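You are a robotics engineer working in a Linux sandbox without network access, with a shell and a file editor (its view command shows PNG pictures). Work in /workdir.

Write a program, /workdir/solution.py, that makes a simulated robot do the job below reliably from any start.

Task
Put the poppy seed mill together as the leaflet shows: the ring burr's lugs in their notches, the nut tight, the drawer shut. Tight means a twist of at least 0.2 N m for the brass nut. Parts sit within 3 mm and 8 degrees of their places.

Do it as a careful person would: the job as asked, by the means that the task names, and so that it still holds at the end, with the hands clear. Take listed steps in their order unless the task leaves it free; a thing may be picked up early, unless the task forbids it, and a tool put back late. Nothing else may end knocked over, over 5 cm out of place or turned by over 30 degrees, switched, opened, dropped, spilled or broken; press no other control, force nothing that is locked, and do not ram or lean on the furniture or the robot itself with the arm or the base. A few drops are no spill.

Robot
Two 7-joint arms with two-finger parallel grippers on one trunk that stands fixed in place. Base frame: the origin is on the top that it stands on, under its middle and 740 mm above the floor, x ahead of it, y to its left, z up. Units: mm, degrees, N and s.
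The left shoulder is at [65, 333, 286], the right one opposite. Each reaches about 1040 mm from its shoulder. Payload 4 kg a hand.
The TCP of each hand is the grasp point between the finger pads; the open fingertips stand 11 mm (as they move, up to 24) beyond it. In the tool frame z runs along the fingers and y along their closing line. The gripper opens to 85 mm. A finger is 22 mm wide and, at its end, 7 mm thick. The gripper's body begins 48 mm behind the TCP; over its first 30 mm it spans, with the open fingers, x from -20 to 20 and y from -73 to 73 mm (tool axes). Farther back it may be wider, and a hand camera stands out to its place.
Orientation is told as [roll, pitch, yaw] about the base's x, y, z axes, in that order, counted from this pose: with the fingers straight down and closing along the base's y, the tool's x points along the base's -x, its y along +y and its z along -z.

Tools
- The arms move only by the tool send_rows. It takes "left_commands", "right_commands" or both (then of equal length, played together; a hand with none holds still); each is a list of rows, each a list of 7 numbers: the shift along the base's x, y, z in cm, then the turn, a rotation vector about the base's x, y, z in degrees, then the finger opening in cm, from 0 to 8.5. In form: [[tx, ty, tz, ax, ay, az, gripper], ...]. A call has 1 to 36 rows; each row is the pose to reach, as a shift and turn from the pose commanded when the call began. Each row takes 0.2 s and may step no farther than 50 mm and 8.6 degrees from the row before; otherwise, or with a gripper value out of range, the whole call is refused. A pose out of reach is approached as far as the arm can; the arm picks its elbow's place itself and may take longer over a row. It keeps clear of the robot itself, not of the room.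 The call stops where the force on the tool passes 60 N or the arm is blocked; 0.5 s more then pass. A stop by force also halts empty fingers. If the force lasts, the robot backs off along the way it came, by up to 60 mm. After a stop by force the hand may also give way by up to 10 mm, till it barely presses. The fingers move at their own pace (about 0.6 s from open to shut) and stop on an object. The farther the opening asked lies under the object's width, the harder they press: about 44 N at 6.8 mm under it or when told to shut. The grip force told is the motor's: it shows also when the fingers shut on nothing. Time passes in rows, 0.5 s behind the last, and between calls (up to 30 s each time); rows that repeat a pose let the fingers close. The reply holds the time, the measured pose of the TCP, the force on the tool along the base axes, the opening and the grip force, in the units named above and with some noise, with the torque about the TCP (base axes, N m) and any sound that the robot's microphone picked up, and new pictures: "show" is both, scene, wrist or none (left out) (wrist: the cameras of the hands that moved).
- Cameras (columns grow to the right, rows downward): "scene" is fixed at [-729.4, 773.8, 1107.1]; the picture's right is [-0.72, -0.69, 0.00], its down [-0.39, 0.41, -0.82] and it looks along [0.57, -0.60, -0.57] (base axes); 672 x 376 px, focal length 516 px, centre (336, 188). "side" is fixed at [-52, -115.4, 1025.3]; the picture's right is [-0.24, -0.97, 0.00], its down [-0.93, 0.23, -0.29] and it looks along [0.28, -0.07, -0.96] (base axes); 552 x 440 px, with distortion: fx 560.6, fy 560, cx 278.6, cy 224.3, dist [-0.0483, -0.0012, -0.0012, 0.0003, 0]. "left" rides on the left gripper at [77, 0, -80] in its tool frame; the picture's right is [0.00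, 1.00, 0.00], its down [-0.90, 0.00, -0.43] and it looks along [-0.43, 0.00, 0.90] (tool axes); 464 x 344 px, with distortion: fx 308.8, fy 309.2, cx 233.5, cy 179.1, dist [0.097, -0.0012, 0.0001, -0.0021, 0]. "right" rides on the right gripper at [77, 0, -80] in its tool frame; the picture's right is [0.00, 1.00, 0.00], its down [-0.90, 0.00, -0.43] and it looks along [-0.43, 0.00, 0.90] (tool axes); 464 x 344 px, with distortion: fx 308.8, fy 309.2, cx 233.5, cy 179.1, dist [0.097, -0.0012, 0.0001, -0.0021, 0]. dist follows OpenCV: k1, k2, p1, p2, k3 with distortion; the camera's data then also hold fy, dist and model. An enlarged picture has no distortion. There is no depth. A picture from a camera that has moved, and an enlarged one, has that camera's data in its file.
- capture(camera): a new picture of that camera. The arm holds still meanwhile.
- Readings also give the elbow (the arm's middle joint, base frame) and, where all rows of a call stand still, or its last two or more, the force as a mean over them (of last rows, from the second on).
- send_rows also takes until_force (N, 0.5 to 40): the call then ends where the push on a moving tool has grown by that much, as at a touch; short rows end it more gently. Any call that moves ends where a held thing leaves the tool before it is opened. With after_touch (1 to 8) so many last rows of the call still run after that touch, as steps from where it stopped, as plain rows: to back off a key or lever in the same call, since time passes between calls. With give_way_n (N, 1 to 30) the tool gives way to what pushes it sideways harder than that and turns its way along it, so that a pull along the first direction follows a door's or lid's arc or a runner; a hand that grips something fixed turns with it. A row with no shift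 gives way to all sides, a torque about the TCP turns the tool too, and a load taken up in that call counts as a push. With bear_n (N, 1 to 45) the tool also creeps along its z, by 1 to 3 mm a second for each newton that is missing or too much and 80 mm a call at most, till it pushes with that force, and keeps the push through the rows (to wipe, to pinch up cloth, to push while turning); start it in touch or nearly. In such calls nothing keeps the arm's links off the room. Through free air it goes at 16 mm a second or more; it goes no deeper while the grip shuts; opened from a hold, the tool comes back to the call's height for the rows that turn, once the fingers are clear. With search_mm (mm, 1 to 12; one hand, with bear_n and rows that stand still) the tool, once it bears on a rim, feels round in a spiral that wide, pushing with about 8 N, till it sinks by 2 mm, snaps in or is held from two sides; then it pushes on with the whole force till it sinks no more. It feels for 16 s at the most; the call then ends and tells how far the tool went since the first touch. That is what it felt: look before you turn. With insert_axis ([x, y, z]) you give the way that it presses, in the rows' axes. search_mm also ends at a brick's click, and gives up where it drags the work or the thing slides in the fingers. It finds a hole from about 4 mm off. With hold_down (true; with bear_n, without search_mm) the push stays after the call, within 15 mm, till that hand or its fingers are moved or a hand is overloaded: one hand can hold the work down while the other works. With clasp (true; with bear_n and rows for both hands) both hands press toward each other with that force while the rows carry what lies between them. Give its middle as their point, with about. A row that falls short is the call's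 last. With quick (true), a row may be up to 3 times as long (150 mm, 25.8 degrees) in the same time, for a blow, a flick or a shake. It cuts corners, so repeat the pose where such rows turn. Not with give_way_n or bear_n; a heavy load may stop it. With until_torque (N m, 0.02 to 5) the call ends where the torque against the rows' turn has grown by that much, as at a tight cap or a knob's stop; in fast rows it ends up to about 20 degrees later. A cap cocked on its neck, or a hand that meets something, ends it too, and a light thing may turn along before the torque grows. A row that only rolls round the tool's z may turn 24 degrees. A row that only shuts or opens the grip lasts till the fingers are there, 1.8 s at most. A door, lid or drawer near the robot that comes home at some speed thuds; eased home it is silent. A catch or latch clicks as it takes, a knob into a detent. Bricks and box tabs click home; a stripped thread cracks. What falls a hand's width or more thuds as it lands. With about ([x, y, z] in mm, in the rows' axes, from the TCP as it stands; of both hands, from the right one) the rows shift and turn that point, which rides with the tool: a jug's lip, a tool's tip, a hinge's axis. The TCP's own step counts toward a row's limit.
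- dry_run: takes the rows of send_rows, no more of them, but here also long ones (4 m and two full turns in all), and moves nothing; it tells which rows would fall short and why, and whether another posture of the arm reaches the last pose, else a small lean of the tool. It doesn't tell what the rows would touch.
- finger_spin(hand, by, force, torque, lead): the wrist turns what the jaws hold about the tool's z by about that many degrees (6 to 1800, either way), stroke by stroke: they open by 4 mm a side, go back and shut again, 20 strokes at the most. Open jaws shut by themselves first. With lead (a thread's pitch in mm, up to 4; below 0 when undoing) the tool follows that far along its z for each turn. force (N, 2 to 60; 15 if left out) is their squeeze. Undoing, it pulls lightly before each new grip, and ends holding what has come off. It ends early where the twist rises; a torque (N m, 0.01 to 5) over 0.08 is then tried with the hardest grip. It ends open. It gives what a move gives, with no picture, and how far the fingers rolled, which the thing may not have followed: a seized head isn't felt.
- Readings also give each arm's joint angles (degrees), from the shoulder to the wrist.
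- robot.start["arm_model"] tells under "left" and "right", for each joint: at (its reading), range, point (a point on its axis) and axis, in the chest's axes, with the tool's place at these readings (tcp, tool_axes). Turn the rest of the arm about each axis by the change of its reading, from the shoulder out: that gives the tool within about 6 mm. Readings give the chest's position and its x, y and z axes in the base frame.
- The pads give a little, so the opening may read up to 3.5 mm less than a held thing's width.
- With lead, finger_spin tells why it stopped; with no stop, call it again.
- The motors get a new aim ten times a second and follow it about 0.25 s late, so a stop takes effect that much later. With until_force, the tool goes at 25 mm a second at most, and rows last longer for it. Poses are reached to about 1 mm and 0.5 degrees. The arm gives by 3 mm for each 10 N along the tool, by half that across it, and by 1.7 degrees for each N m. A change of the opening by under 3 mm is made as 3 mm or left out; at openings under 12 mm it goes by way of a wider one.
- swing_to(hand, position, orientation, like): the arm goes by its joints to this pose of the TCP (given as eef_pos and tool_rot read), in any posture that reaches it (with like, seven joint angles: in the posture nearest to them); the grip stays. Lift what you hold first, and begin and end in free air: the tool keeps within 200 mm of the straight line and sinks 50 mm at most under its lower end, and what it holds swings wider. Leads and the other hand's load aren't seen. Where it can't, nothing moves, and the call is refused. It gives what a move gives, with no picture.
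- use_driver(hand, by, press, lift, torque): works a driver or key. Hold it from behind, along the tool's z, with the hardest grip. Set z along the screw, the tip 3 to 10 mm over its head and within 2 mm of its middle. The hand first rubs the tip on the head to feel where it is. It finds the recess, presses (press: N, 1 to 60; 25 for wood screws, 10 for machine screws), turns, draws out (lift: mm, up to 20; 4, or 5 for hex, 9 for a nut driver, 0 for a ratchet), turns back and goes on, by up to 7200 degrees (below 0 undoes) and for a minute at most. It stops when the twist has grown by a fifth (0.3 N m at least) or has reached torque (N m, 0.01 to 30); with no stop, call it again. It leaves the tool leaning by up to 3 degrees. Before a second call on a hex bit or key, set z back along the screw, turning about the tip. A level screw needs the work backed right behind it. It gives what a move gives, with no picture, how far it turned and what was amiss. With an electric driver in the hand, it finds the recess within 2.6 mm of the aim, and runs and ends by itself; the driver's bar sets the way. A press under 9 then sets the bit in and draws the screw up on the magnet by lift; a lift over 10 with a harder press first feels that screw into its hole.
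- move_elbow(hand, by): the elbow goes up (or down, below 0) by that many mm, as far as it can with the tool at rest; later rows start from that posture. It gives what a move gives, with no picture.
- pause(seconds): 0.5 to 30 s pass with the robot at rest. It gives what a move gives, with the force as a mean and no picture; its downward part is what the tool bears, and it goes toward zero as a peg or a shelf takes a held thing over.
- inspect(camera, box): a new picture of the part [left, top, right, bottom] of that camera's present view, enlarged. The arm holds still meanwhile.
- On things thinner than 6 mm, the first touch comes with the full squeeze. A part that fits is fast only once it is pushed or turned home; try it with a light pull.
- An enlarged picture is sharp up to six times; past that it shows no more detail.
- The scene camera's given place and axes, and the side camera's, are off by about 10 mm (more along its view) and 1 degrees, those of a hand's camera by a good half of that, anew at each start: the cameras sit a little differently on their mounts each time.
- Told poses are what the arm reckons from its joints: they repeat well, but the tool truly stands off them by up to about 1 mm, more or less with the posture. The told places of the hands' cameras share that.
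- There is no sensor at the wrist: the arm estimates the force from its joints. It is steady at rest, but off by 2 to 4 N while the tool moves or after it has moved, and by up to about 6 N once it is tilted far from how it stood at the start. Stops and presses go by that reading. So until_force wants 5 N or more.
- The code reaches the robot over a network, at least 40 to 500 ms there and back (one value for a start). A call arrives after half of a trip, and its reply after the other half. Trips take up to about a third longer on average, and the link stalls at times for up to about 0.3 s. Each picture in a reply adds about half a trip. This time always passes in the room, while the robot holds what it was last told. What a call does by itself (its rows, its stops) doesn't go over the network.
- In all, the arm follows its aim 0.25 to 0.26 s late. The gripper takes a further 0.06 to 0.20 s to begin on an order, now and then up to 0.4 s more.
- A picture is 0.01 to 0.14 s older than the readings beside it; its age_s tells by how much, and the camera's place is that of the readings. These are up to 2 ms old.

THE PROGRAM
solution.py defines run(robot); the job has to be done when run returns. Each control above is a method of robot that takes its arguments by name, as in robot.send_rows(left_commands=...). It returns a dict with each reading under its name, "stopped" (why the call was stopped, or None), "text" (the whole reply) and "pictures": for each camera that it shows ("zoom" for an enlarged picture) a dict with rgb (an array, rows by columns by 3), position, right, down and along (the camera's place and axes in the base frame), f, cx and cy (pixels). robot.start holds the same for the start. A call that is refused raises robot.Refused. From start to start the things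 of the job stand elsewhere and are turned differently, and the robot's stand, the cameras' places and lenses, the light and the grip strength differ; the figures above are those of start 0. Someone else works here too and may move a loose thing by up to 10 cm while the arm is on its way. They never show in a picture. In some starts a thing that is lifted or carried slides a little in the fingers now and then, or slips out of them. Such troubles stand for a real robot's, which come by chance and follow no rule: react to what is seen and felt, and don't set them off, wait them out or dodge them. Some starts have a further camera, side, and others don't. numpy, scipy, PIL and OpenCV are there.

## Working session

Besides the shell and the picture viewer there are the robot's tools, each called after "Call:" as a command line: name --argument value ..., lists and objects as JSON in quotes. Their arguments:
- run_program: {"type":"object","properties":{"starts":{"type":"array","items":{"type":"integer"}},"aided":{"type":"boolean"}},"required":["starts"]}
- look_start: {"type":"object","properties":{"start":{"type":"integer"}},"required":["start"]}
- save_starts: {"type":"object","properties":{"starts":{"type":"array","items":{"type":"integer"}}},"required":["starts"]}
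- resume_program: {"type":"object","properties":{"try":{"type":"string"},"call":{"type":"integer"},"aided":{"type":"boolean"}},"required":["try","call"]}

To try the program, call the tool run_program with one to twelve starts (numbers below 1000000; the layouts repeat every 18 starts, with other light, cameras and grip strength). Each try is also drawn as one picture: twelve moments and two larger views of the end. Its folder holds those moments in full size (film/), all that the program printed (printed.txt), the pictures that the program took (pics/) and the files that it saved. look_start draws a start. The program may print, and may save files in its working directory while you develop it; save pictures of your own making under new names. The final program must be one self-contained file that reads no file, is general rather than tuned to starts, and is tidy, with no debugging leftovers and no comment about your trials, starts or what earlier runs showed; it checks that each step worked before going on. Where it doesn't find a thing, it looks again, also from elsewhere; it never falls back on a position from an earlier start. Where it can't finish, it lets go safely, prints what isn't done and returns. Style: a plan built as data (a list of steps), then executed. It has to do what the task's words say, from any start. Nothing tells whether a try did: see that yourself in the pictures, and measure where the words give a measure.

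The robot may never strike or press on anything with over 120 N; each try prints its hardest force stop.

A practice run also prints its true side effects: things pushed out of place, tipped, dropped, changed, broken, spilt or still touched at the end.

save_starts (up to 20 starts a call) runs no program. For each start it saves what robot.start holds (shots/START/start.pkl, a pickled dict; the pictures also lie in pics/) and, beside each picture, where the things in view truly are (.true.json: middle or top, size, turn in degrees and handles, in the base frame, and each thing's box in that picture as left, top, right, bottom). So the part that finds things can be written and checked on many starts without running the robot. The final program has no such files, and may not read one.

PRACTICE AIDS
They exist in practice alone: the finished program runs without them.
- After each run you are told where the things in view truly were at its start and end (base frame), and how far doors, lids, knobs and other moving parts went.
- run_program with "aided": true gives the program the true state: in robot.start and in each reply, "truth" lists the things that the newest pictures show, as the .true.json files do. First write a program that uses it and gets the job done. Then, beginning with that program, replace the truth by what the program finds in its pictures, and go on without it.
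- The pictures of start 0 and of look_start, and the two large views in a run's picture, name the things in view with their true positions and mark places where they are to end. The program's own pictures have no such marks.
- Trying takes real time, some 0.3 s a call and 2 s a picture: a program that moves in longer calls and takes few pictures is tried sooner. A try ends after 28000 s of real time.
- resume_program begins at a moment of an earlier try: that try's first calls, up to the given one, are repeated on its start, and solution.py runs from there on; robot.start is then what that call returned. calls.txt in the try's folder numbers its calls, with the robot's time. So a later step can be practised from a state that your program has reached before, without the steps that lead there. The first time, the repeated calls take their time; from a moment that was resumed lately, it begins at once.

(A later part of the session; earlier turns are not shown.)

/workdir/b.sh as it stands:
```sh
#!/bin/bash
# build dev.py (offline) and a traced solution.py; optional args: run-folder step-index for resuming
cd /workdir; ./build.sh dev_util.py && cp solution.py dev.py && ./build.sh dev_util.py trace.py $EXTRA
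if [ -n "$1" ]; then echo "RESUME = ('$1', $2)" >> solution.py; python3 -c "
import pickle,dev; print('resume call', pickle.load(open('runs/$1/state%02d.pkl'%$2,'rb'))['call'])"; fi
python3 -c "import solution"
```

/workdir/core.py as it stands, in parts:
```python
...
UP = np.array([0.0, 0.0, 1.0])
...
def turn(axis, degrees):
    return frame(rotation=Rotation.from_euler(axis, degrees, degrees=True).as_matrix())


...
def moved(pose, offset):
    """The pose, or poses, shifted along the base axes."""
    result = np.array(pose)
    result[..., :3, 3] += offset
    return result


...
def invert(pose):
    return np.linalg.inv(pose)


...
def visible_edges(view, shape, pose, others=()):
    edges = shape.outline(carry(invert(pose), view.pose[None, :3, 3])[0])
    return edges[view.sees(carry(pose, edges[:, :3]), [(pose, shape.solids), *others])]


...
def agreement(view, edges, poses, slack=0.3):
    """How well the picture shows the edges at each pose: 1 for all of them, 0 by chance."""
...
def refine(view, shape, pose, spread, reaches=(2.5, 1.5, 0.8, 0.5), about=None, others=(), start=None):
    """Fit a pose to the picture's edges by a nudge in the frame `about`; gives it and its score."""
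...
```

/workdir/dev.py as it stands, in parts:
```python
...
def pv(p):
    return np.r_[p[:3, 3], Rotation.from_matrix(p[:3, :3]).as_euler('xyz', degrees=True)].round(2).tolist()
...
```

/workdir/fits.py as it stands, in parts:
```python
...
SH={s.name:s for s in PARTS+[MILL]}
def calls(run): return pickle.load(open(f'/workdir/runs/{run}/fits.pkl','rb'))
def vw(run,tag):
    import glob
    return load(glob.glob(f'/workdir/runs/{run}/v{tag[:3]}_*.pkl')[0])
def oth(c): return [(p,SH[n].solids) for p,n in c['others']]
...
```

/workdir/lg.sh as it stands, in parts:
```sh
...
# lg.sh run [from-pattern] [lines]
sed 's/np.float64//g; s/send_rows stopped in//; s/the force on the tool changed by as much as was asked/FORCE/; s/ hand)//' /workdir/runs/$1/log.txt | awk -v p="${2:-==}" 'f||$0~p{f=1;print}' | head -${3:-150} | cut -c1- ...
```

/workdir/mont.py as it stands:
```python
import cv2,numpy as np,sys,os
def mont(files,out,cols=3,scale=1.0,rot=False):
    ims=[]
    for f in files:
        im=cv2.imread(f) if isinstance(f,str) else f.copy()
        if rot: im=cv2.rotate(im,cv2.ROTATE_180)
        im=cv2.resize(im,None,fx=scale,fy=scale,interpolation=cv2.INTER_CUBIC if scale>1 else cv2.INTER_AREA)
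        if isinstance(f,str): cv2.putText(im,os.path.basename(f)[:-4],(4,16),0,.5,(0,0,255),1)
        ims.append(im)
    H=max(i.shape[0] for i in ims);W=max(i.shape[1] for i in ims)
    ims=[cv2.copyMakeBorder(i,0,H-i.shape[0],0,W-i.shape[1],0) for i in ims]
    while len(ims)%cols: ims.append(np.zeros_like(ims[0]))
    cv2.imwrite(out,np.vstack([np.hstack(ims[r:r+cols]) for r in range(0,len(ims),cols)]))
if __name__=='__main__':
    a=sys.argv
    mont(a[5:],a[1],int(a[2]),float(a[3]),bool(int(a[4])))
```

```bash
cd /workdir && for d in runs/028_start*; do echo "### $d"; grep -E '^(!!|end)' $d/log.txt | cut -c1-140; done; ls runs/028_start180 | head -30
```

```text
### runs/028_start180
!! #195 t443 put the crank on the shaft's hexagon: the crank has slid in the fingers
!! #207 t473 put the crank on the shaft's hexagon: the seed drawer and the crank stood elsewhere
!! #304 t790 screw the nut tight: the nut is not down
!! #344 t969 put the drawer in its opening: the seed drawer is gone from its place
!! #371 t1038 put the drawer in its opening: the right arm was stopped: stopped in row 5 (right hand): the held thing left the tool; the com
!! #387 t1084 put the drawer in its opening: the seed drawer is gone from its place
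!! #446 t1262 The mill is put together.
end #449 t1282 cpu 156
### runs/028_start182
!! #218 t468 put the nut on the thread: the brass nut is gone from its place
!! #321 t913 put the drawer in its opening: the seed drawer has slid in the fingers
!! #341 t948 put the drawer in its opening: the left arm was stopped: stopped in row 1 (left hand): the held thing left the tool; the comman
!! #411 t1115 push the drawer shut: the drawer is not shut
!! #424 t1152 push the drawer shut: the left arm was stopped: stopped in row 5 (left hand): the held thing left the tool; the commanded pose
!! #442 t1217 push the drawer shut: the drawer is not shut
!! #487 t1295 push the drawer shut: the seed drawer has slid in the fingers
!! #511 t1346 push the drawer shut: the seed drawer slipped out of the fingers
!! #513 t1350 Not done: push the drawer shut.
end #515 t1356 cpu 149
### runs/028_start183
!! #69 t182 put the thrust washer on the shaft: the thrust washer has slid in the fingers
!! #191 t391 set the funnel on the ring burr: the fingers shut on something else than the brass funnel
!! #199 t404 set the funnel on the ring burr: the brass funnel is gone from its place
!! #350 t766 screw the nut tight: the nut is not down
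!! #452 t1066 push the drawer shut: the drawer is not shut
!! #502 t1191 push the drawer shut: the drawer is not shut
!! #517 t1231 push the drawer shut: the left arm was stopped: stopped in row 5 (left hand): the held thing left the tool; the commanded pose
!! #537 t1302 The mill is put together.
end #540 t1321 cpu 150
### runs/028_start184
!! #160 t402 set the funnel on the ring burr: the brass funnel has slid in the fingers
!! #250 t558 set the funnel on the ring burr: the brass funnel is not in sight
!! #252 t565 Not done: set the funnel on the ring burr; put the crank on the shaft's hexagon; put the nut on the thread; screw the nut tight
end #253 t568 cpu 72
### runs/028_start186
!! #326 t979 put the drawer in its opening: the seed drawer is gone from its place
!! #405 t1187 push the drawer shut: the drawer is not shut
!! #471 t1292 push the drawer shut: the seed drawer does not go in
!! #533 t1417 push the drawer shut: the drawer is not shut
!! #599 t1523 push the drawer shut: the seed drawer does not go in
!! #618 t1560 push the drawer shut: the fingers did not get round the seed drawer
!! #620 t1564 Not done: push the drawer shut.
end #622 t1572 cpu 219
### runs/028_start187
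!! #141 t328 set the ring burr's lugs in their notches: the ring burr has slid in the fingers
!! #161 t377 set the ring burr's lugs in their notches: the ring burr has slid in the fingers
!! #181 t425 set the ring burr's lugs in their notches: the ring burr slipped out of the fingers
!! #299 t602 set the funnel on the ring burr: the brass funnel has slid in the fingers
!! #360 t699 put the crank on the shaft's hexagon: the crank is gone from its place
!! #382 t750 put the crank on the shaft's hexagon: the left arm was stopped: stopped in row 5 (left hand): the held thing left the tool; the
!! #477 t950 put the crank on the shaft's hexagon: the crank is gone from its place
!! #572 t1161 put the crank on the shaft's hexagon: the crank is gone from its place
!! #667 t1383 put the crank on the shaft's hexagon: the crank is gone from its place
!! #762 t1595 put the crank on the shaft's hexagon: the crank is gone from its place
!! #857 t1814 put the crank on the shaft's hexagon: the crank is gone from its place
!! #952 t2029 put the crank on the shaft's hexagon: the crank is gone from its place
!! #954 t2037 Not done: put the crank on the shaft's hexagon; put the nut on the thread; screw the nut tight; put the drawer in its opening;
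end #956 t2044 cpu 681
### runs/028_start191
!! #100 t251 put the cone burr on the shaft: the cone burr slipped out of the fingers
!! #157 t346 set the ring burr's lugs in their notches: the right arm was stopped: stopped in row 5 (right hand): the held thing left the to
!! #357 t938 put the drawer in its opening: the fingers did not get round the seed drawer
!! #374 t982 put the drawer in its opening: the left arm was stopped: stopped (left hand): the held thing left the tool; the commanded pose 
!! #397 t1036 put the drawer in its opening: the seed drawer is gone from its place
!! #424 t1097 put the drawer in its opening: the seed drawer has slid in the fingers
!! #502 t1190 put the drawer in its opening: the seed drawer does not go in
!! #554 t1260 put the drawer in its opening: the seed drawer has slid in the fingers
!! #605 t1332 put the drawer in its opening: the seed drawer slipped out of the fingers
!! #689 t1445 put the drawer in its opening: the seed drawer does not go in
!! #698 t1463 Not done: put the drawer in its opening; push the drawer shut.
end #700 t1470 cpu 225
### runs/028_start193
!! #121 t303 set the ring burr's lugs in their notches: the right arm was stopped: stopped in row 4 (right hand): the held thing left the to
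!! #170 t391 set the funnel on the ring burr: the brass funnel stood elsewhere
!! #188 t419 set the funnel on the ring burr: the brass funnel has slid in the fingers
!! #274 t587 put the nut on the thread: the brass nut slipped out of the fingers
!! #410 t1067 push the drawer shut: the drawer is not shut
!! #457 t1193 The mill is put together.
end #460 t1212 cpu 143
### runs/028_start194
!! #95 t250 put the cone burr on the shaft: the right arm was stopped: stopped in row 7 (right hand): the held thing left the tool; the comm
!! #255 t543 put the nut on the thread: the left arm was stopped: stopped in row 5 (left hand): the held thing left the tool; the commanded 
!! #277 t592 put the nut on the thread: the left arm was stopped: stopped in row 8 (left hand): the held thing left the tool; the commanded 
!! #301 t644 put the nut on the thread: the brass nut has slid in the fingers
!! #449 t1066 The mill is put together.
end #452 t1084 cpu 118
### runs/028_start197
!! #273 t640 screw the nut tight: the nut is not down
!! #356 t919 push the drawer shut: the drawer is not shut
!! #425 t1001 push the drawer shut: the seed drawer does not go in
!! #496 t1144 push the drawer shut: the drawer is not shut
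!! #563 t1224 push the drawer shut: the seed drawer does not go in
!! #618 t1315 push the drawer shut: the seed drawer is not on its seat
!! #620 t1324 Not done: push the drawer shut.
end #622 t1335 cpu 137
calls.txt
film
film.png
fits.pkl
log.txt
pics
printed.txt
solution.py
state00.pkl
state01.pkl
state02.pkl
state03.pkl
state04.pkl
state05.pkl
state06.pkl
state07.pkl
state08.pkl
state09.pkl
state10.pkl
state11.pkl
state12.pkl
state13.pkl
v000_l.pkl
v001_r.pkl
v002_r.pkl
v003_r.pkl
v004_r.pkl
v005_r.pkl
v006_l.pkl
v007_l.pkl
```

View /workdir/start0/pics/000_scene.png

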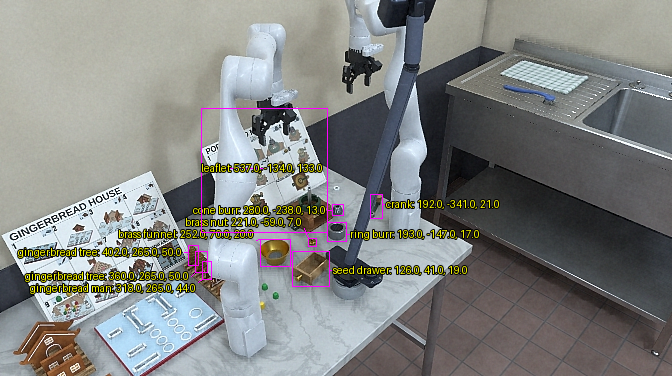

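```bash
cd /workdir && for d in runs/028_start*; do echo "### $d"; grep -E -B4 '^!!.*(slid|slipped|held thing)' $d/log.txt | grep -vE 'detect|^--|mill ' | sed 's/np.float64//g; s/; the command.*//' | cut -c1-130; done | head -150
```

```text
### runs/028_start180
  taken #192 t437 w 21.1 39.7 in hand [1.8, -0.6, -1.1, 0.1, 0.2, 0.0]
    #193 send_rows left hand out of reach, approached as far as the arm can: row 8 (row 8: the arm would meet the other arm; short
  slide 043_l crank [-0.3, 0.3, 0.0, 0.0, 0.0, -0.0] 0.37 w 21.1
!! #195 t443 put the crank on the shaft's hexagon: the crank has slid in the fingers
  taken #370 t1036 w 8.2 39.9 in hand [0.3, -2.0, 0.3, -0.1, 0.3, -0.2]
    #371 send_rows stopped in row 5 (right hand): the held thing left the tool
!! #371 t1038 put the drawer in its opening: the right arm was stopped: stopped in row 5 (right hand): the held thing left the too
### runs/028_start182
  taken #317 t902 w 58.0 41.7 in hand [0.6, 0.1, 0.2, 0.1, -0.2, 0.9]
  slide 071_l seed drawer [0.4, 0.3, 0.0, -0.1, -12.2, 0.3] 0.49 w 58.0
!! #321 t913 put the drawer in its opening: the seed drawer has slid in the fingers
  taken #340 t947 w 58.0 0.1 in hand [-1.6, -0.6, 0.0, 0.0, 0.5, 0.0]
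    #341 send_rows stopped in row 1 (left hand): the held thing left the tool
!! #341 t948 put the drawer in its opening: the left arm was stopped: stopped in row 1 (left hand): the held thing left the tool
!! #411 t1115 push the drawer shut: the drawer is not shut
take #413 t1124 seed drawer left cost 1.9 lean 12
  taken #423 t1151 w 58.8 41.4 in hand [0.4, -0.0, -0.5, -0.1, -0.3, -0.8]
    #424 send_rows stopped in row 5 (left hand): the held thing left the tool
!! #424 t1152 push the drawer shut: the left arm was stopped: stopped in row 5 (left hand): the held thing left the tool
    #484 send_rows stopped in row 5 (left hand): the force on the tool changed by as much as was asked
  feel #484 t1293 left [25.6, -0.0, 0.2] part [-139.9, -0.9, 11.0, 0.0, 0.5, -0.5] F [-0.8, 0.4, -1.6]
  feel #485 t1294 left [-0.1, -0.1, 0.5] part [-141.8, 0.1, 12.6, -0.1, -0.2, 0.0] F [-0.1, 0.3, -3.2]
  slide 102_l seed drawer [1.4, 0.1, 0.0, 0.0, -5.7, -0.1] 0.51 w 58.0
!! #487 t1295 push the drawer shut: the seed drawer has slid in the fingers
  taken #507 t1332 w 58.0 41.6 in hand [0.1, 0.2, 0.4, 0.4, 0.3, -0.8]
  slide 106_l seed drawer [-0.0, -0.2, 0.0, 0.1, -5.8, -0.4] 0.62 w 58.0
    #511 send_rows stopped in row 33 (left hand): the held thing left the tool
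!! #511 t1346 push the drawer shut: the seed drawer slipped out of the fingers
### runs/028_start183
  slide 015_l thrust washer [0.1, -0.0, -0.0, 0.0, -2.8, -0.0] 0.75 w 22.2
  feel #63 t176 left [0.3, 0.4, 0.1] part [-0.5, -0.6, 163.9, -0.3, -0.4, -104.9] F [0.8, -0.7, -0.3]
  feel #67 t180 left [-0.2, 0.5, -0.9] part [0.2, -0.6, 132.9, 0.1, -0.1, -105.4] F [-0.3, 0.0, 0.2]
  slide 016_l thrust washer [0.1, 0.4, 0.0, -0.0, 0.0, 0.0] 0.54 w 22.2
!! #69 t182 put the thrust washer on the shaft: the thrust washer has slid in the fingers
  taken #516 t1229 w 58.1 28.1 in hand [-1.2, -0.0, -0.4, -0.1, 0.3, -2.0]
    #517 send_rows stopped in row 5 (left hand): the held thing left the tool
!! #517 t1231 push the drawer shut: the left arm was stopped: stopped in row 5 (left hand): the held thing left the tool
### runs/028_start184
  taken #156 t395 w 4.8 32.5 in hand [1.0, 0.3, -0.6, -0.4, -0.2, 0.1]
  slide 036_l brass funnel [-0.1, -0.3, 0.0, 0.1, 0.0, -0.0] 0.31 w 4.5
!! #160 t402 set the funnel on the ring burr: the brass funnel has slid in the fingers
### runs/028_start186
### runs/028_start187
  feel #138 t323 left [0.3, 0.7, -19.7] part [0.3, -0.8, 83.3, 0.0, -0.0, -90.0] F [0.3, -1.6, -4.8]
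  feel #139 t324 left [-0.9, -0.8, -0.6] part [1.6, 0.7, 84.2, 0.1, -0.0, -90.0] F [-0.4, -1.3, -6.0]
  slide 032_l ring burr [0.7, -0.0, 0.0, 0.0, 6.8, -0.2] 0.51 w 56.3
    #141 send_rows stopped in row 10 (left hand): the held thing left the tool
!! #141 t328 set the ring burr's lugs in their notches: the ring burr has slid in the fingers
  along 033_l ring burr [0.9, 0.2, 66.5, -0.1, 1.1, 104.5] 0.89
take #146 t343 ring burr left cost 1.5 lean 12
  taken #157 t373 w 57.3 24.0 in hand [0.1, -0.4, -0.4, -0.3, -0.2, -0.7]
  slide 035_l ring burr [-0.0, 0.1, -0.0, 0.0, 0.0, -0.2] 0.5 w 57.0
!! #161 t377 set the ring burr's lugs in their notches: the ring burr has slid in the fingers
    #181 send_rows stopped in row 6 (left hand): the held thing left the tool
!! #181 t425 set the ring burr's lugs in their notches: the ring burr slipped out of the fingers
    #296 send_rows stopped in row 5 (left hand): the force on the tool changed by as much as was asked
  feel #296 t598 left [-0.2, -0.4, -15.0] part [0.9, -1.4, 94.1, 0.2, 0.2, -150.0] F [-1.3, 0.0, -0.1]
  feel #297 t599 left [0.4, 0.4, -0.2] part [-1.1, -0.3, 98.1, -0.3, -0.1, -150.0] F [0.7, 0.3, -1.6]
  slide 068_l brass funnel [-0.2, 0.6, 0.0, 0.0, -0.0, 0.2] 0.5 w 4.8
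!! #299 t602 set the funnel on the ring burr: the brass funnel has slid in the fingers
  taken #381 t749 w 22.4 23.8 in hand [0.1, -0.5, 0.6, -0.2, -0.1, -0.2]
    #382 send_rows stopped in row 5 (left hand): the held thing left the tool
!! #382 t750 put the crank on the shaft's hexagon: the left arm was stopped: stopped in row 5 (left hand): the held thing left the
### runs/028_start191
    #100 send_rows stopped in row 6 (right hand): the held thing left the tool
!! #100 t251 put the cone burr on the shaft: the cone burr slipped out of the fingers
  taken #156 t344 w 57.0 31.6 in hand [0.4, -0.6, -0.2, -0.4, -0.2, -0.6]
    #157 send_rows stopped in row 5 (right hand): the held thing left the tool
!! #157 t346 set the ring burr's lugs in their notches: the right arm was stopped: stopped in row 5 (right hand): the held thing l
  taken #372 t974 w 57.9 31.8 in hand [-0.5, -0.3, -0.2, -0.0, -0.1, 0.6]
    #374 swing_to heard: thud | stopped (left hand): the held thing left the tool
!! #374 t982 put the drawer in its opening: the left arm was stopped: stopped (left hand): the held thing left the tool
  taken #420 t1089 w 8.0 31.9 in hand [0.1, 1.1, -0.3, 0.1, 0.2, -0.4]
  slide 091_r seed drawer [0.5, -0.1, -0.0, -0.0, -6.5, 0.0] 0.33 w 8.0
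!! #424 t1097 put the drawer in its opening: the seed drawer has slid in the fingers
    #551 send_rows stopped in row 3 (right hand): the force on the tool changed by as much as was asked
  feel #551 t1258 left [27.2, -0.8, -0.9] part [-141.3, -0.1, 12.0, 0.3, 0.3, -0.5] F [1.2, 0.9, -2.7]
  feel #552 t1259 left [-0.3, 1.0, 0.6] part [-141.6, -1.1, 12.6, -0.1, -0.2, 0.5] F [0.8, 2.3, -2.1]
  slide 120_r seed drawer [-1.0, 0.1, 0.0, 0.0, 0.0, -0.2] 0.53 w 8.0
!! #554 t1260 put the drawer in its opening: the seed drawer has slid in the fingers
  slide 129_r seed drawer [0.3, -0.6, 0.0, 0.1, -0.0, 0.1] 0.62 w 8.0
    #604 send_rows stopped in row 5 (right hand): the force on the tool changed by as much as was asked
  feel #604 t1331 left [23.8, 0.0, 0.1] part [-137.9, -1.3, 10.8, -0.1, 0.1, -0.2] F [0.5, 0.5, -2.3]
!! #605 t1332 put the drawer in its opening: the seed drawer slipped out of the fingers
### runs/028_start193
  taken #120 t302 w 57.1 37.7 in hand [-0.3, 1.2, -0.2, 0.2, -0.2, -0.3]
    #121 send_rows stopped in row 4 (right hand): the held thing left the tool
!! #121 t303 set the ring burr's lugs in their notches: the right arm was stopped: stopped in row 4 (right hand): the held thing l
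  taken #184 t414 w 4.8 34.8 in hand [0.2, 0.1, -0.2, -0.2, -0.1, -0.1]
  slide 042_r brass funnel [0.2, 0.1, -0.0, 0.1, -0.0, 0.1] 0.32 w 4.8
!! #188 t419 set the funnel on the ring burr: the brass funnel has slid in the fingers
    #274 send_rows stopped in row 5 (right hand): the held thing left the tool
!! #274 t587 put the nut on the thread: the brass nut slipped out of the fingers
### runs/028_start194
  taken #94 t249 w 38.0 31.5 in hand [0.5, -0.2, 0.2, 0.0, 0.4, 0.1]
    #95 send_rows heard: thud | stopped in row 7 (right hand): the held thing left the tool
!! #95 t250 put the cone burr on the shaft: the right arm was stopped: stopped in row 7 (right hand): the held thing left the tool
  taken #254 t541 w 26.5 30.9 in hand [1.1, 0.0, 0.8, 0.2, 0.0, -0.2]
    #255 send_rows stopped in row 5 (left hand): the held thing left the tool
!! #255 t543 put the nut on the thread: the left arm was stopped: stopped in row 5 (left hand): the held thing left the tool
  taken #276 t590 w 26.0 31.2 in hand [-0.4, -0.2, -0.5, 0.2, 0.0, -0.3]
    #277 send_rows heard: thud | stopped in row 8 (left hand): the held thing left the tool
!! #277 t592 put the nut on the thread: the left arm was stopped: stopped in row 8 (left hand): the held thing left the tool
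  taken #298 t639 w 26.0 30.6 in hand [0.7, 0.0, 0.1, 0.2, -0.4, -0.2]
  slide 067_l brass nut [1.1, 0.0, 0.0, 0.0, -5.7, 0.0] 0.49 w 26.0
!! #301 t644 put the nut on the thread: the brass nut has slid in the fingers
### runs/028_start197
```

```bash
cd /workdir && sed -n 360,384p runs/028_start187/calls.txt | cut -c1-220; echo; sed -n 148,168p runs/028_start184/calls.txt | cut -c1-220; cat shots/0/pics/000_scene.true.json | head -c 1500
```

```text
360 702.5 s inspect
361 706.1 s send_rows
362 707.8 s send_rows
363 717.5 s swing_to
364 717.7 s inspect
365 722.8 s swing_to
366 723.0 s inspect
367 723.3 s inspect
368 723.6 s inspect
369 723.9 s inspect
370 729.5 s send_rows
371 733.9 s swing_to
372 735.8 s send_rows
373 736.0 s inspect
374 738.1 s inspect
375 740.5 s send_rows
376 741.4 s send_rows
377 742.3 s send_rows
378 744.8 s send_rows
379 746.3 s send_rows
380 746.5 s inspect
381 748.6 s send_rows
382 750.1 s send_rows
383 751.6 s send_rows
384 753.8 s send_rows

148 380.0 s inspect
149 383.1 s inspect
150 385.1 s send_rows
151 386.2 s send_rows
152 387.5 s send_rows
153 390.3 s send_rows
154 392.1 s send_rows
155 392.7 s inspect
156 395.3 s send_rows
157 397.8 s send_rows
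158 399.8 s swing_to
159 401.7 s swing_to
160 402.2 s inspect
161 405.0 s swing_to
162 407.4 s swing_to
163 413.6 s swing_to
164 414.8 s send_rows
165 415.4 s inspect
166 420.8 s swing_to
167 421.3 s inspect
168 422.1 s inspect
{"time_s": 0.0, "things": [{"name": "thrust washer", "centre": [379.0, -335.0, 4.0], "size": [23.0, 23.0, 8.0], "yaw": -123.0, "tilt": 0, "foot_top_z": [0.0, 8.0]}, {"name": "cone burr", "centre": [280.0, -238.0, 13.0], "size": [39.0, 39.0, 26.0], "yaw": -98.0, "tilt": 0, "foot_top_z": [0.0, 26.0], "box": [332, 204, 343, 215]}, {"name": "ring burr", "centre": [193.0, -147.0, 17.0], "size": [72.0, 58.0, 34.0], "yaw": -103.0, "tilt": 0, "foot_top_z": [0.0, 34.0], "box": [327, 222, 346, 241]}, {"name": "brass funnel", "centre": [252.0, 70.0, 20.0], "size": [96.0, 96.0, 40.0], "yaw": 27.0, "tilt": 0, "foot_top_z": [0.0, 40.0], "box": [260, 239, 290, 266]}, {"name": "crank", "centre": [192.0, -341.0, 21.0], "size": [96.0, 23.0, 41.0], "yaw": -68.0, "tilt": 0, "foot_top_z": [0.0, 41.0], "box": [370, 194, 382, 218]}, {"name": "seed drawer", "centre": [126.0, 41.0, 19.0], "size": [72.0, 116.0, 37.0], "yaw": -173.0, "tilt": 0, "foot_top_z": [0.0, 37.0], "box": [292, 251, 329, 286]}, {"name": "brass nut", "centre": [221.0, -59.0, 7.0], "size": [27.0, 27.0, 14.0], "yaw": 55.0, "tilt": 0, "foot_top_z": [0.0, 14.0], "box": [308, 238, 316, 246]}, {"name": "leaflet", "centre": [537.0, -134.0, 133.0], "size": [420.0, 193.0, 265.0], "yaw": -90.0, "tilt": 0, "foot_top_z": [0.0, 265.0], "box": [201, 108, 327, 232]}, {"name": "sugar snowman", "centre": [310.0, 175.0, 24.0], "size": [25.0, 25.0, 48.0], "yaw": -90.0, "tilt": 0, "foot_top_z": [0.0, 48.0]}, {"name": "gingerbread tree", "centre": [36
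```

```bash
cd /workdir && cat t6.py fits.py
```

```text
from fits import *
ims=[]
for a in sys.argv[1:]:
    run,t=a.split(':'); run='028_start'+run
    c=[c for c in calls(run) if c['fn']=='follow_slide' and c['view'][:3]==t][0]; v=vw(run,t); pose,pads=c['args']; sh=SH[c['shape']]
    r=follow_slide(v,sh,pose,pads,oth(c))
    ims.append(draw(v,[(sh,r[0],oth(c))],a+' %.2f'%r[1]))
mont(ims,'v/a.png',3,0.56)
"""fits.py run cols scale tag[:fn] ...  -> v/a.png with the recorded fits drawn"""
import sys; sys.path.insert(0,'/workdir')
from dev import *
from mont import mont
SH={s.name:s for s in PARTS+[MILL]}
def calls(run): return pickle.load(open(f'/workdir/runs/{run}/fits.pkl','rb'))
def vw(run,tag):
    import glob
    return load(glob.glob(f'/workdir/runs/{run}/v{tag[:3]}_*.pkl')[0])
def oth(c): return [(p,SH[n].solids) for p,n in c['others']]
def draw(v,items,label=''):
    im=np.clip(v.rgb,0,255).astype(np.uint8)[:,:,::-1].copy(); k=2 if im.shape[1]<600 else 1
    im=cv2.resize(im,None,fx=k,fy=k,interpolation=cv2.INTER_CUBIC)
    for sh,pose,others in items:
        e=visible_edges(v,sh,pose,others)
        for u,w in v.project(carry(pose,e[:,:3])): cv2.circle(im,(int((u+.5)*k*16-8),int((w+.5)*k*16-8)),28,(0,0,255),-1,cv2.LINE_AA,4)
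    cv2.putText(im,label,(5,30),0,1,(255,0,255),2); return im
if __name__=='__main__':
    ims=[]; run=sys.argv[1]
    for t in sys.argv[4:]:
        if ':' in t: run,t=t.split(':')
        C=calls(run); v=vw(run,t)
        ims.append(draw(v,[(SH[c['shape']],c['result'][0],oth(c)) for c in C if c['view'][:3]==t and c['result']],t))
    mont(ims,'v/a.png',int(sys.argv[2]),float(sys.argv[3]))
```

```bash
cd /workdir && ./b.sh && cat > t7.py <<'E'
from fits import *
import glob,os,time
def grid(view, shape, pose, pads, others):
    rest = invert(pads) @ pose
    edges = visible_edges(view, shape, pose, others)
    hyp=[(d,s) for d in np.arange(-4,12.1,1.0) for s in np.arange(-24,24.1,1.5)]
    poses=np.array([moved(pads @ turn('y',s) @ rest, -d*UP) for d,s in hyp])
    sc=agreement(view,edges,poses,0.5)
    pen=np.array([abs(d)/150+abs(s)/200 for d,s in hyp])
    out=[]
    for i in (hyp.index((0,0)), (sc-pen).argmax()):
        p,f=refine(view,shape,poses[i],[0.7,0.7,0.3,0.5,1.0 if hyp[i][1] else 0,0.5],(1.5,1.0,0.7,0.5),about=pads,others=others)
        out.append((hyp[i],np.round(pv(invert(pads)@p@invert(pose)@pads),1).tolist(),round(f,2)))
    return out
for d in sorted(glob.glob('runs/028_*')):
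    run=os.path.basename(d)
    for c in calls(run):
        if c['fn']!='follow_slide': continue
        v=vw(run,c['view']); pose,pads=c['args']; sh=SH[c['shape']]
        a,b=grid(v,sh,pose,pads,oth(c))
        if b[0]!=(0,0) and b[2]>a[2]+0.02 or a[2]<0.6:
            print(run[-3:],c['view'],sh.name[-6:],'old %.2f'%c['result'][1],'still',a[1][:2],a[2],'| best',tuple(float(x) for x in b[0]),b[1],b[2])
E
python3 t7.py | sed 's/np.float64//g'
```

```text
180 043_l crank old 0.37 still [-0.2, 0.3] 0.37 | best (-1.0, 9.0) [-0.3, 0.0, -1.0, 0.0, 9.1, -0.1] 0.37
182 016_l washer old 0.72 still [-0.2, -0.3] 0.72 | best (-1.0, 1.5) [0.3, -0.3, -1.0, -0.0, 1.2, 0.0] 0.78
182 071_l drawer old 0.49 still [1.0, -0.0] 0.25 | best (1.0, -10.5) [0.5, -0.2, 1.0, -0.0, -10.7, -0.0] 0.54
182 096_l drawer old 0.91 still [0.0, 0.1] 0.61 | best (2.0, 0.0) [0.5, 0.0, 2.0, 0.1, 0.0, -0.0] 0.93
182 098_l drawer old 0.62 still [-0.4, 0.2] 0.35 | best (4.0, 0.0) [0.9, -0.0, 4.2, 0.1, 0.0, -0.0] 0.92
182 100_l drawer old 0.59 still [-0.2, -0.1] 0.31 | best (8.0, -6.0) [1.0, 0.0, 8.0, 0.0, -4.9, 0.0] 0.92
182 102_l drawer old 0.51 still [-0.4, 0.1] 0.37 | best (7.0, -15.0) [-0.2, 0.1, 6.9, 0.0, -14.0, -0.0] 0.89
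182 106_l drawer old 0.62 still [-0.2, 0.3] 0.34 | best (6.0, 1.5) [1.0, 0.8, 5.9, 0.0, 2.0, -0.5] 0.92
183 016_l washer old 0.54 still [0.1, 0.3] 0.55 | best (0.0, 0.0) [0.1, 0.3, 0.0, -0.0, 0.0, 0.0] 0.55
183 088_l drawer old 0.71 still [0.2, 0.6] 0.54 | best (4.0, 0.0) [0.8, -0.7, 4.0, 0.1, -0.0, 0.1] 0.72
183 090_l drawer old 0.66 still [0.5, 0.8] 0.56 | best (5.0, 0.0) [0.8, -0.6, 4.9, 0.1, -0.0, 0.0] 0.72
183 095_l drawer old 0.69 still [-0.5, 0.0] 0.61 | best (1.0, 0.0) [0.4, 0.4, 1.0, -0.1, 0.0, 0.3] 0.77
183 096_l drawer old 0.74 still [-0.2, -0.2] 0.71 | best (1.0, -1.5) [-0.2, 0.4, 1.0, -0.0, -1.4, 0.4] 0.91
183 098_l drawer old 0.73 still [0.5, -0.1] 0.81 | best (1.0, 0.0) [0.2, 0.0, 0.9, 0.0, -0.0, 0.4] 0.87
184 016_l washer old 0.71 still [0.4, 0.4] 0.72 | best (0.0, 1.5) [0.2, 0.3, 0.0, -0.0, 1.5, 0.0] 0.79
184 029_l g burr old 0.76 still [-0.1, -0.2] 0.73 | best (-1.0, 0.0) [-0.1, -0.3, -1.0, -0.0, 0.0, 0.2] 0.76
184 036_l funnel old 0.31 still [-0.1, -0.3] 0.31 | best (4.0, 0.0) [0.3, 2.1, 3.6, -0.3, -0.0, -0.1] 0.76
186 019_r washer old 0.56 still [0.6, -0.2] 0.55 | best (1.0, -4.5) [-0.3, -0.3, 0.9, 0.0, -4.5, -0.0] 0.66
186 032_r g burr old 0.63 still [-0.4, -0.6] 0.62 | best (-2.0, 0.0) [-0.1, -0.4, -2.0, 0.2, 0.0, -0.1] 0.71
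186 033_r g burr old 0.74 still [0.1, -0.3] 0.63 | best (-1.0, 0.0) [-0.2, -0.3, -1.1, 0.0, -0.0, 0.1] 0.7
186 090_l drawer old 0.72 still [0.4, -0.0] 0.69 | best (6.0, 0.0) [-1.5, -0.3, 5.5, 0.3, -0.0, 0.4] 0.85
186 092_l drawer old 0.67 still [0.4, -0.1] 0.7 | best (6.0, 1.5) [-2.1, -0.1, 5.4, -0.2, 1.3, 0.5] 0.89
186 094_l drawer old 0.73 still [0.1, 0.4] 0.69 | best (7.0, 0.0) [-2.4, -0.0, 6.3, 0.0, -0.0, 0.4] 0.82
186 096_l drawer old 0.69 still [0.4, -0.4] 0.71 | best (7.0, 0.0) [-1.8, -0.4, 6.5, 0.3, -0.0, 0.4] 0.82
186 100_l drawer old 0.69 still [0.4, -0.1] 0.69 | best (4.0, 7.5) [-1.1, -0.0, 3.7, -0.3, 6.9, 0.2] 0.8
186 113_l drawer old 0.73 still [0.4, -0.4] 0.71 | best (3.0, 0.0) [-0.7, -0.3, 2.8, -0.2, 0.0, 0.1] 0.77
186 114_l drawer old 0.83 still [0.2, -0.4] 0.68 | best (4.0, 0.0) [-1.2, -0.3, 3.7, 0.0, -0.0, 0.1] 0.73
186 116_l drawer old 0.71 still [0.2, -0.5] 0.68 | best (6.0, 0.0) [-1.8, -0.3, 5.6, 0.1, -0.0, 0.1] 0.75
186 118_l drawer old 0.72 still [0.3, -0.2] 0.67 | best (5.0, 0.0) [-1.5, -0.4, 4.5, -0.1, 0.0, 0.4] 0.88
186 120_l drawer old 0.75 still [-0.0, -0.0] 0.65 | best (3.0, 0.0) [-1.0, -0.0, 2.6, 0.5, -0.0, 0.4] 0.7
187 015_l washer old 0.59 still [0.2, 0.1] 0.59 | best (0.0, 0.0) [0.2, 0.1, -0.0, 0.0, 0.0, -0.0] 0.59
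187 016_l washer old 0.59 still [0.1, -0.2] 0.59 | best (0.0, 0.0) [0.1, -0.2, 0.0, 0.0, 0.0, -0.0] 0.59
187 029_l g burr old 0.60 still [-0.1, 0.2] 0.6 | best (-1.0, 3.0) [0.5, -0.0, -1.0, 0.1, 2.8, -0.1] 0.63
187 032_l g burr old 0.51 still [0.6, -0.2] 0.37 | best (4.0, 0.0) [-0.3, 0.2, 4.0, 0.2, 0.0, -0.1] 0.59
187 035_l g burr old 0.50 still [-0.1, 0.2] 0.5 | best (1.0, 0.0) [-0.3, 0.1, 1.0, -0.0, -0.0, -0.1] 0.56
187 045_l g burr old 0.68 still [-0.1, -0.2] 0.53 | best (0.0, 1.5) [0.5, -0.3, -0.0, 0.1, 1.6, 0.0] 0.65
187 049_l g burr old 0.63 still [0.3, 0.1] 0.52 | best (1.0, 0.0) [0.2, -0.3, 0.9, -0.0, -0.0, -0.1] 0.55
187 051_l g burr old 0.65 still [0.0, -0.5] 0.6 | best (1.0, 0.0) [0.4, -0.4, 0.9, 0.0, -0.0, 0.0] 0.64
187 058_l funnel old 0.60 still [-0.0, 0.4] 0.59 | best (3.0, -1.5) [-0.1, 1.8, 2.5, 0.4, -1.5, -0.1] 0.73
187 060_l funnel old 0.63 still [-0.0, 0.6] 0.6 | best (2.0, 0.0) [-0.8, 1.1, 1.8, -0.5, 0.0, 0.1] 0.8
187 062_l funnel old 0.59 still [-0.1, 0.6] 0.59 | best (2.0, -1.5) [-0.6, 0.7, 1.8, -0.6, -0.6, -0.4] 0.83
187 064_l funnel old 0.65 still [-0.2, 0.5] 0.64 | best (2.0, 0.0) [-1.0, 0.6, 1.8, -0.4, 0.0, 0.1] 0.81
187 066_l funnel old 0.59 still [0.1, 0.8] 0.59 | best (2.0, -1.5) [-0.5, 0.9, 1.9, -0.7, -0.6, -0.4] 0.82
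187 068_l funnel old 0.50 still [-0.1, 0.6] 0.46 | best (3.0, -1.5) [-0.1, 1.6, 2.6, 0.0, -1.1, -0.1] 0.7
191 016_r washer old 0.68 still [0.2, 0.7] 0.65 | best (0.0, 1.5) [0.1, 0.6, -0.0, -0.1, 1.4, 0.0] 0.68
191 044_r g burr old 0.72 still [-0.0, 0.0] 0.71 | best (-1.0, 0.0) [-0.0, 0.1, -1.1, 0.0, 0.0, -0.0] 0.78
191 091_r drawer old 0.33 still [-0.1, -0.0] 0.18 | best (10.0, 1.5) [4.0, -0.2, 9.0, 0.3, 1.5, -0.0] 0.74
191 095_r drawer old 0.57 still [0.4, -0.2] 0.61 | best (1.0, 0.0) [0.6, -0.2, 0.8, 0.7, 0.0, -0.0] 0.65
191 098_r drawer old 0.65 still [-0.2, 0.1] 0.45 | best (2.0, 0.0) [0.8, 0.2, 1.9, -0.2, -0.0, -0.2] 0.65
191 100_r drawer old 0.62 still [0.2, -0.2] 0.52 | best (2.0, 0.0) [1.0, -0.0, 1.9, -0.2, -0.0, -0.2] 0.68
191 102_r drawer old 0.67 still [0.5, -0.2] 0.63 | best (1.0, 0.0) [0.9, -0.1, 1.0, -0.0, -0.0, -0.1] 0.66
191 113_r drawer old 0.57 still [-0.5, -0.1] 0.41 | best (4.0, 6.0) [1.8, -0.2, 3.6, -0.2, 5.8, -0.2] 0.83
191 114_r drawer old 0.55 still [-0.2, -0.2] 0.4 | best (4.0, 4.5) [2.6, -0.2, 3.5, 0.1, 5.6, -0.2] 0.81
191 116_r drawer old 0.56 still [-0.6, -0.3] 0.51 | best (4.0, 6.0) [2.0, -0.3, 3.3, -0.2, 6.1, -0.2] 0.84
191 118_r drawer old 0.58 still [-0.2, -0.1] 0.41 | best (4.0, 4.5) [2.3, -0.3, 3.5, 0.1, 5.5, 0.2] 0.8
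191 120_r drawer old 0.53 still [-0.5, -0.1] 0.51 | best (4.0, 6.0) [2.2, -0.4, 3.3, 0.1, 5.7, 0.0] 0.8
191 127_r drawer old 0.62 still [0.6, -0.5] 0.64 | best (1.0, 1.5) [0.6, -0.4, 0.9, -0.2, 1.5, 0.1] 0.68
191 147_l drawer old 0.79 still [0.0, -0.2] 0.77 | best (-2.0, 0.0) [0.7, -0.3, -1.9, 0.1, -0.0, 0.2] 0.92
193 042_r funnel old 0.32 still [0.1, 0.1] 0.31 | best (4.0, 4.5) [-0.1, 2.0, 3.5, -0.1, 4.9, -0.1] 0.71
193 080_l drawer old 0.85 still [-0.4, -0.1] 0.4 | best (2.0, 4.5) [-0.4, -0.5, 2.0, -0.2, 5.4, 0.1] 0.67
193 081_l drawer old 0.87 still [-0.4, 0.2] 0.42 | best (4.0, -1.5) [0.1, -0.4, 3.9, 0.0, -0.7, 0.9] 0.92
193 083_l drawer old 0.82 still [-0.2, 0.2] 0.48 | best (3.0, -1.5) [0.4, -0.5, 2.8, 0.2, -0.7, 0.8] 0.92
194 067_l ss nut old 0.49 still [0.3, 0.2] 0.17 | best (4.0, 0.0) [-0.5, -0.1, 3.9, -0.0, 0.0, 0.0] 0.89
194 086_l drawer old 0.68 still [-0.1, -0.5] 0.55 | best (-3.0, -4.5) [0.9, -0.3, -2.9, 0.0, -4.6, -0.1] 0.76
194 087_l drawer old 0.60 still [0.3, -0.8] 0.71 | best (-2.0, -3.0) [0.6, -0.5, -1.9, 0.0, -3.0, -0.2] 0.84
197 015_l washer old 0.78 still [-0.2, -0.0] 0.78 | best (0.0, -4.5) [-0.3, -0.0, 0.0, -0.0, -3.9, 0.0] 0.88
197 043_l crank old 0.59 still [0.6, 0.2] 0.59 | best (1.0, -1.5) [0.1, 0.2, 0.9, -0.0, -2.1, 0.4] 0.72
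197 044_l crank old 0.77 still [0.6, 0.5] 0.71 | best (0.0, -3.0) [0.6, 0.5, 0.1, 0.0, -2.7, 0.0] 0.77
197 073_l drawer old 0.83 still [-0.2, 0.3] 0.53 | best (4.0, -1.5) [-0.5, 0.3, 3.8, 0.0, -2.0, 0.4] 0.79
197 089_l drawer old 0.79 still [-0.3, 0.1] 0.45 | best (7.0, -4.5) [-1.4, 0.1, 6.7, 0.2, -5.0, 0.4] 0.74
197 096_l drawer old 0.68 still [-0.3, -0.4] 0.46 | best (1.0, -4.5) [0.5, -0.0, 1.0, 0.2, -4.2, -0.2] 0.66
197 097_l drawer old 0.72 still [0.1, -0.8] 0.51 | best (1.0, -3.0) [0.6, -0.5, 1.0, 0.2, -2.9, 0.1] 0.74
197 099_l drawer old 0.70 still [-0.5, -0.5] 0.47 | best (2.0, -4.5) [0.3, -0.3, 2.0, 0.2, -3.8, 0.0] 0.69
197 101_l drawer old 0.71 still [-0.2, -0.6] 0.49 | best (1.0, -4.5) [0.4, -0.4, 1.0, 0.2, -3.8, 0.0] 0.72
197 103_l drawer old 0.72 still [0.1, -0.5] 0.52 | best (1.0, -4.5) [0.3, -0.2, 1.0, 0.2, -3.8, -0.0] 0.74
197 108_l drawer old 0.69 still [0.1, -0.3] 0.36 | best (3.0, -1.5) [0.3, -0.5, 2.9, 0.1, -1.8, 0.4] 0.73
197 111_l drawer old 0.74 still [0.4, -0.2] 0.66 | best (3.0, -1.5) [0.2, -0.3, 3.0, 0.1, -1.5, 0.0] 0.78
197 113_l drawer old 0.76 still [0.4, -0.3] 0.56 | best (4.0, -1.5) [0.1, -0.3, 4.0, 0.2, -1.5, 0.2] 0.79
197 115_l drawer old 0.75 still [0.0, 0.3] 0.47 | best (4.0, -1.5) [-0.2, -0.2, 3.9, 0.2, -1.9, 0.2] 0.77
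197 117_l drawer old 0.75 still [0.0, 0.1] 0.51 | best (4.0, -1.5) [-0.2, -0.4, 3.9, 0.3, -1.6, 0.2] 0.78
197 119_l drawer old 0.76 still [0.3, -0.0] 0.58 | best (4.0, -3.0) [0.1, -0.2, 4.0, 0.0, -2.6, 0.2] 0.76
197 121_l drawer old 0.75 still [0.0, -0.2] 0.59 | best (3.0, 0.0) [0.2, -0.3, 3.0, -0.2, 0.0, 0.2] 0.78
```

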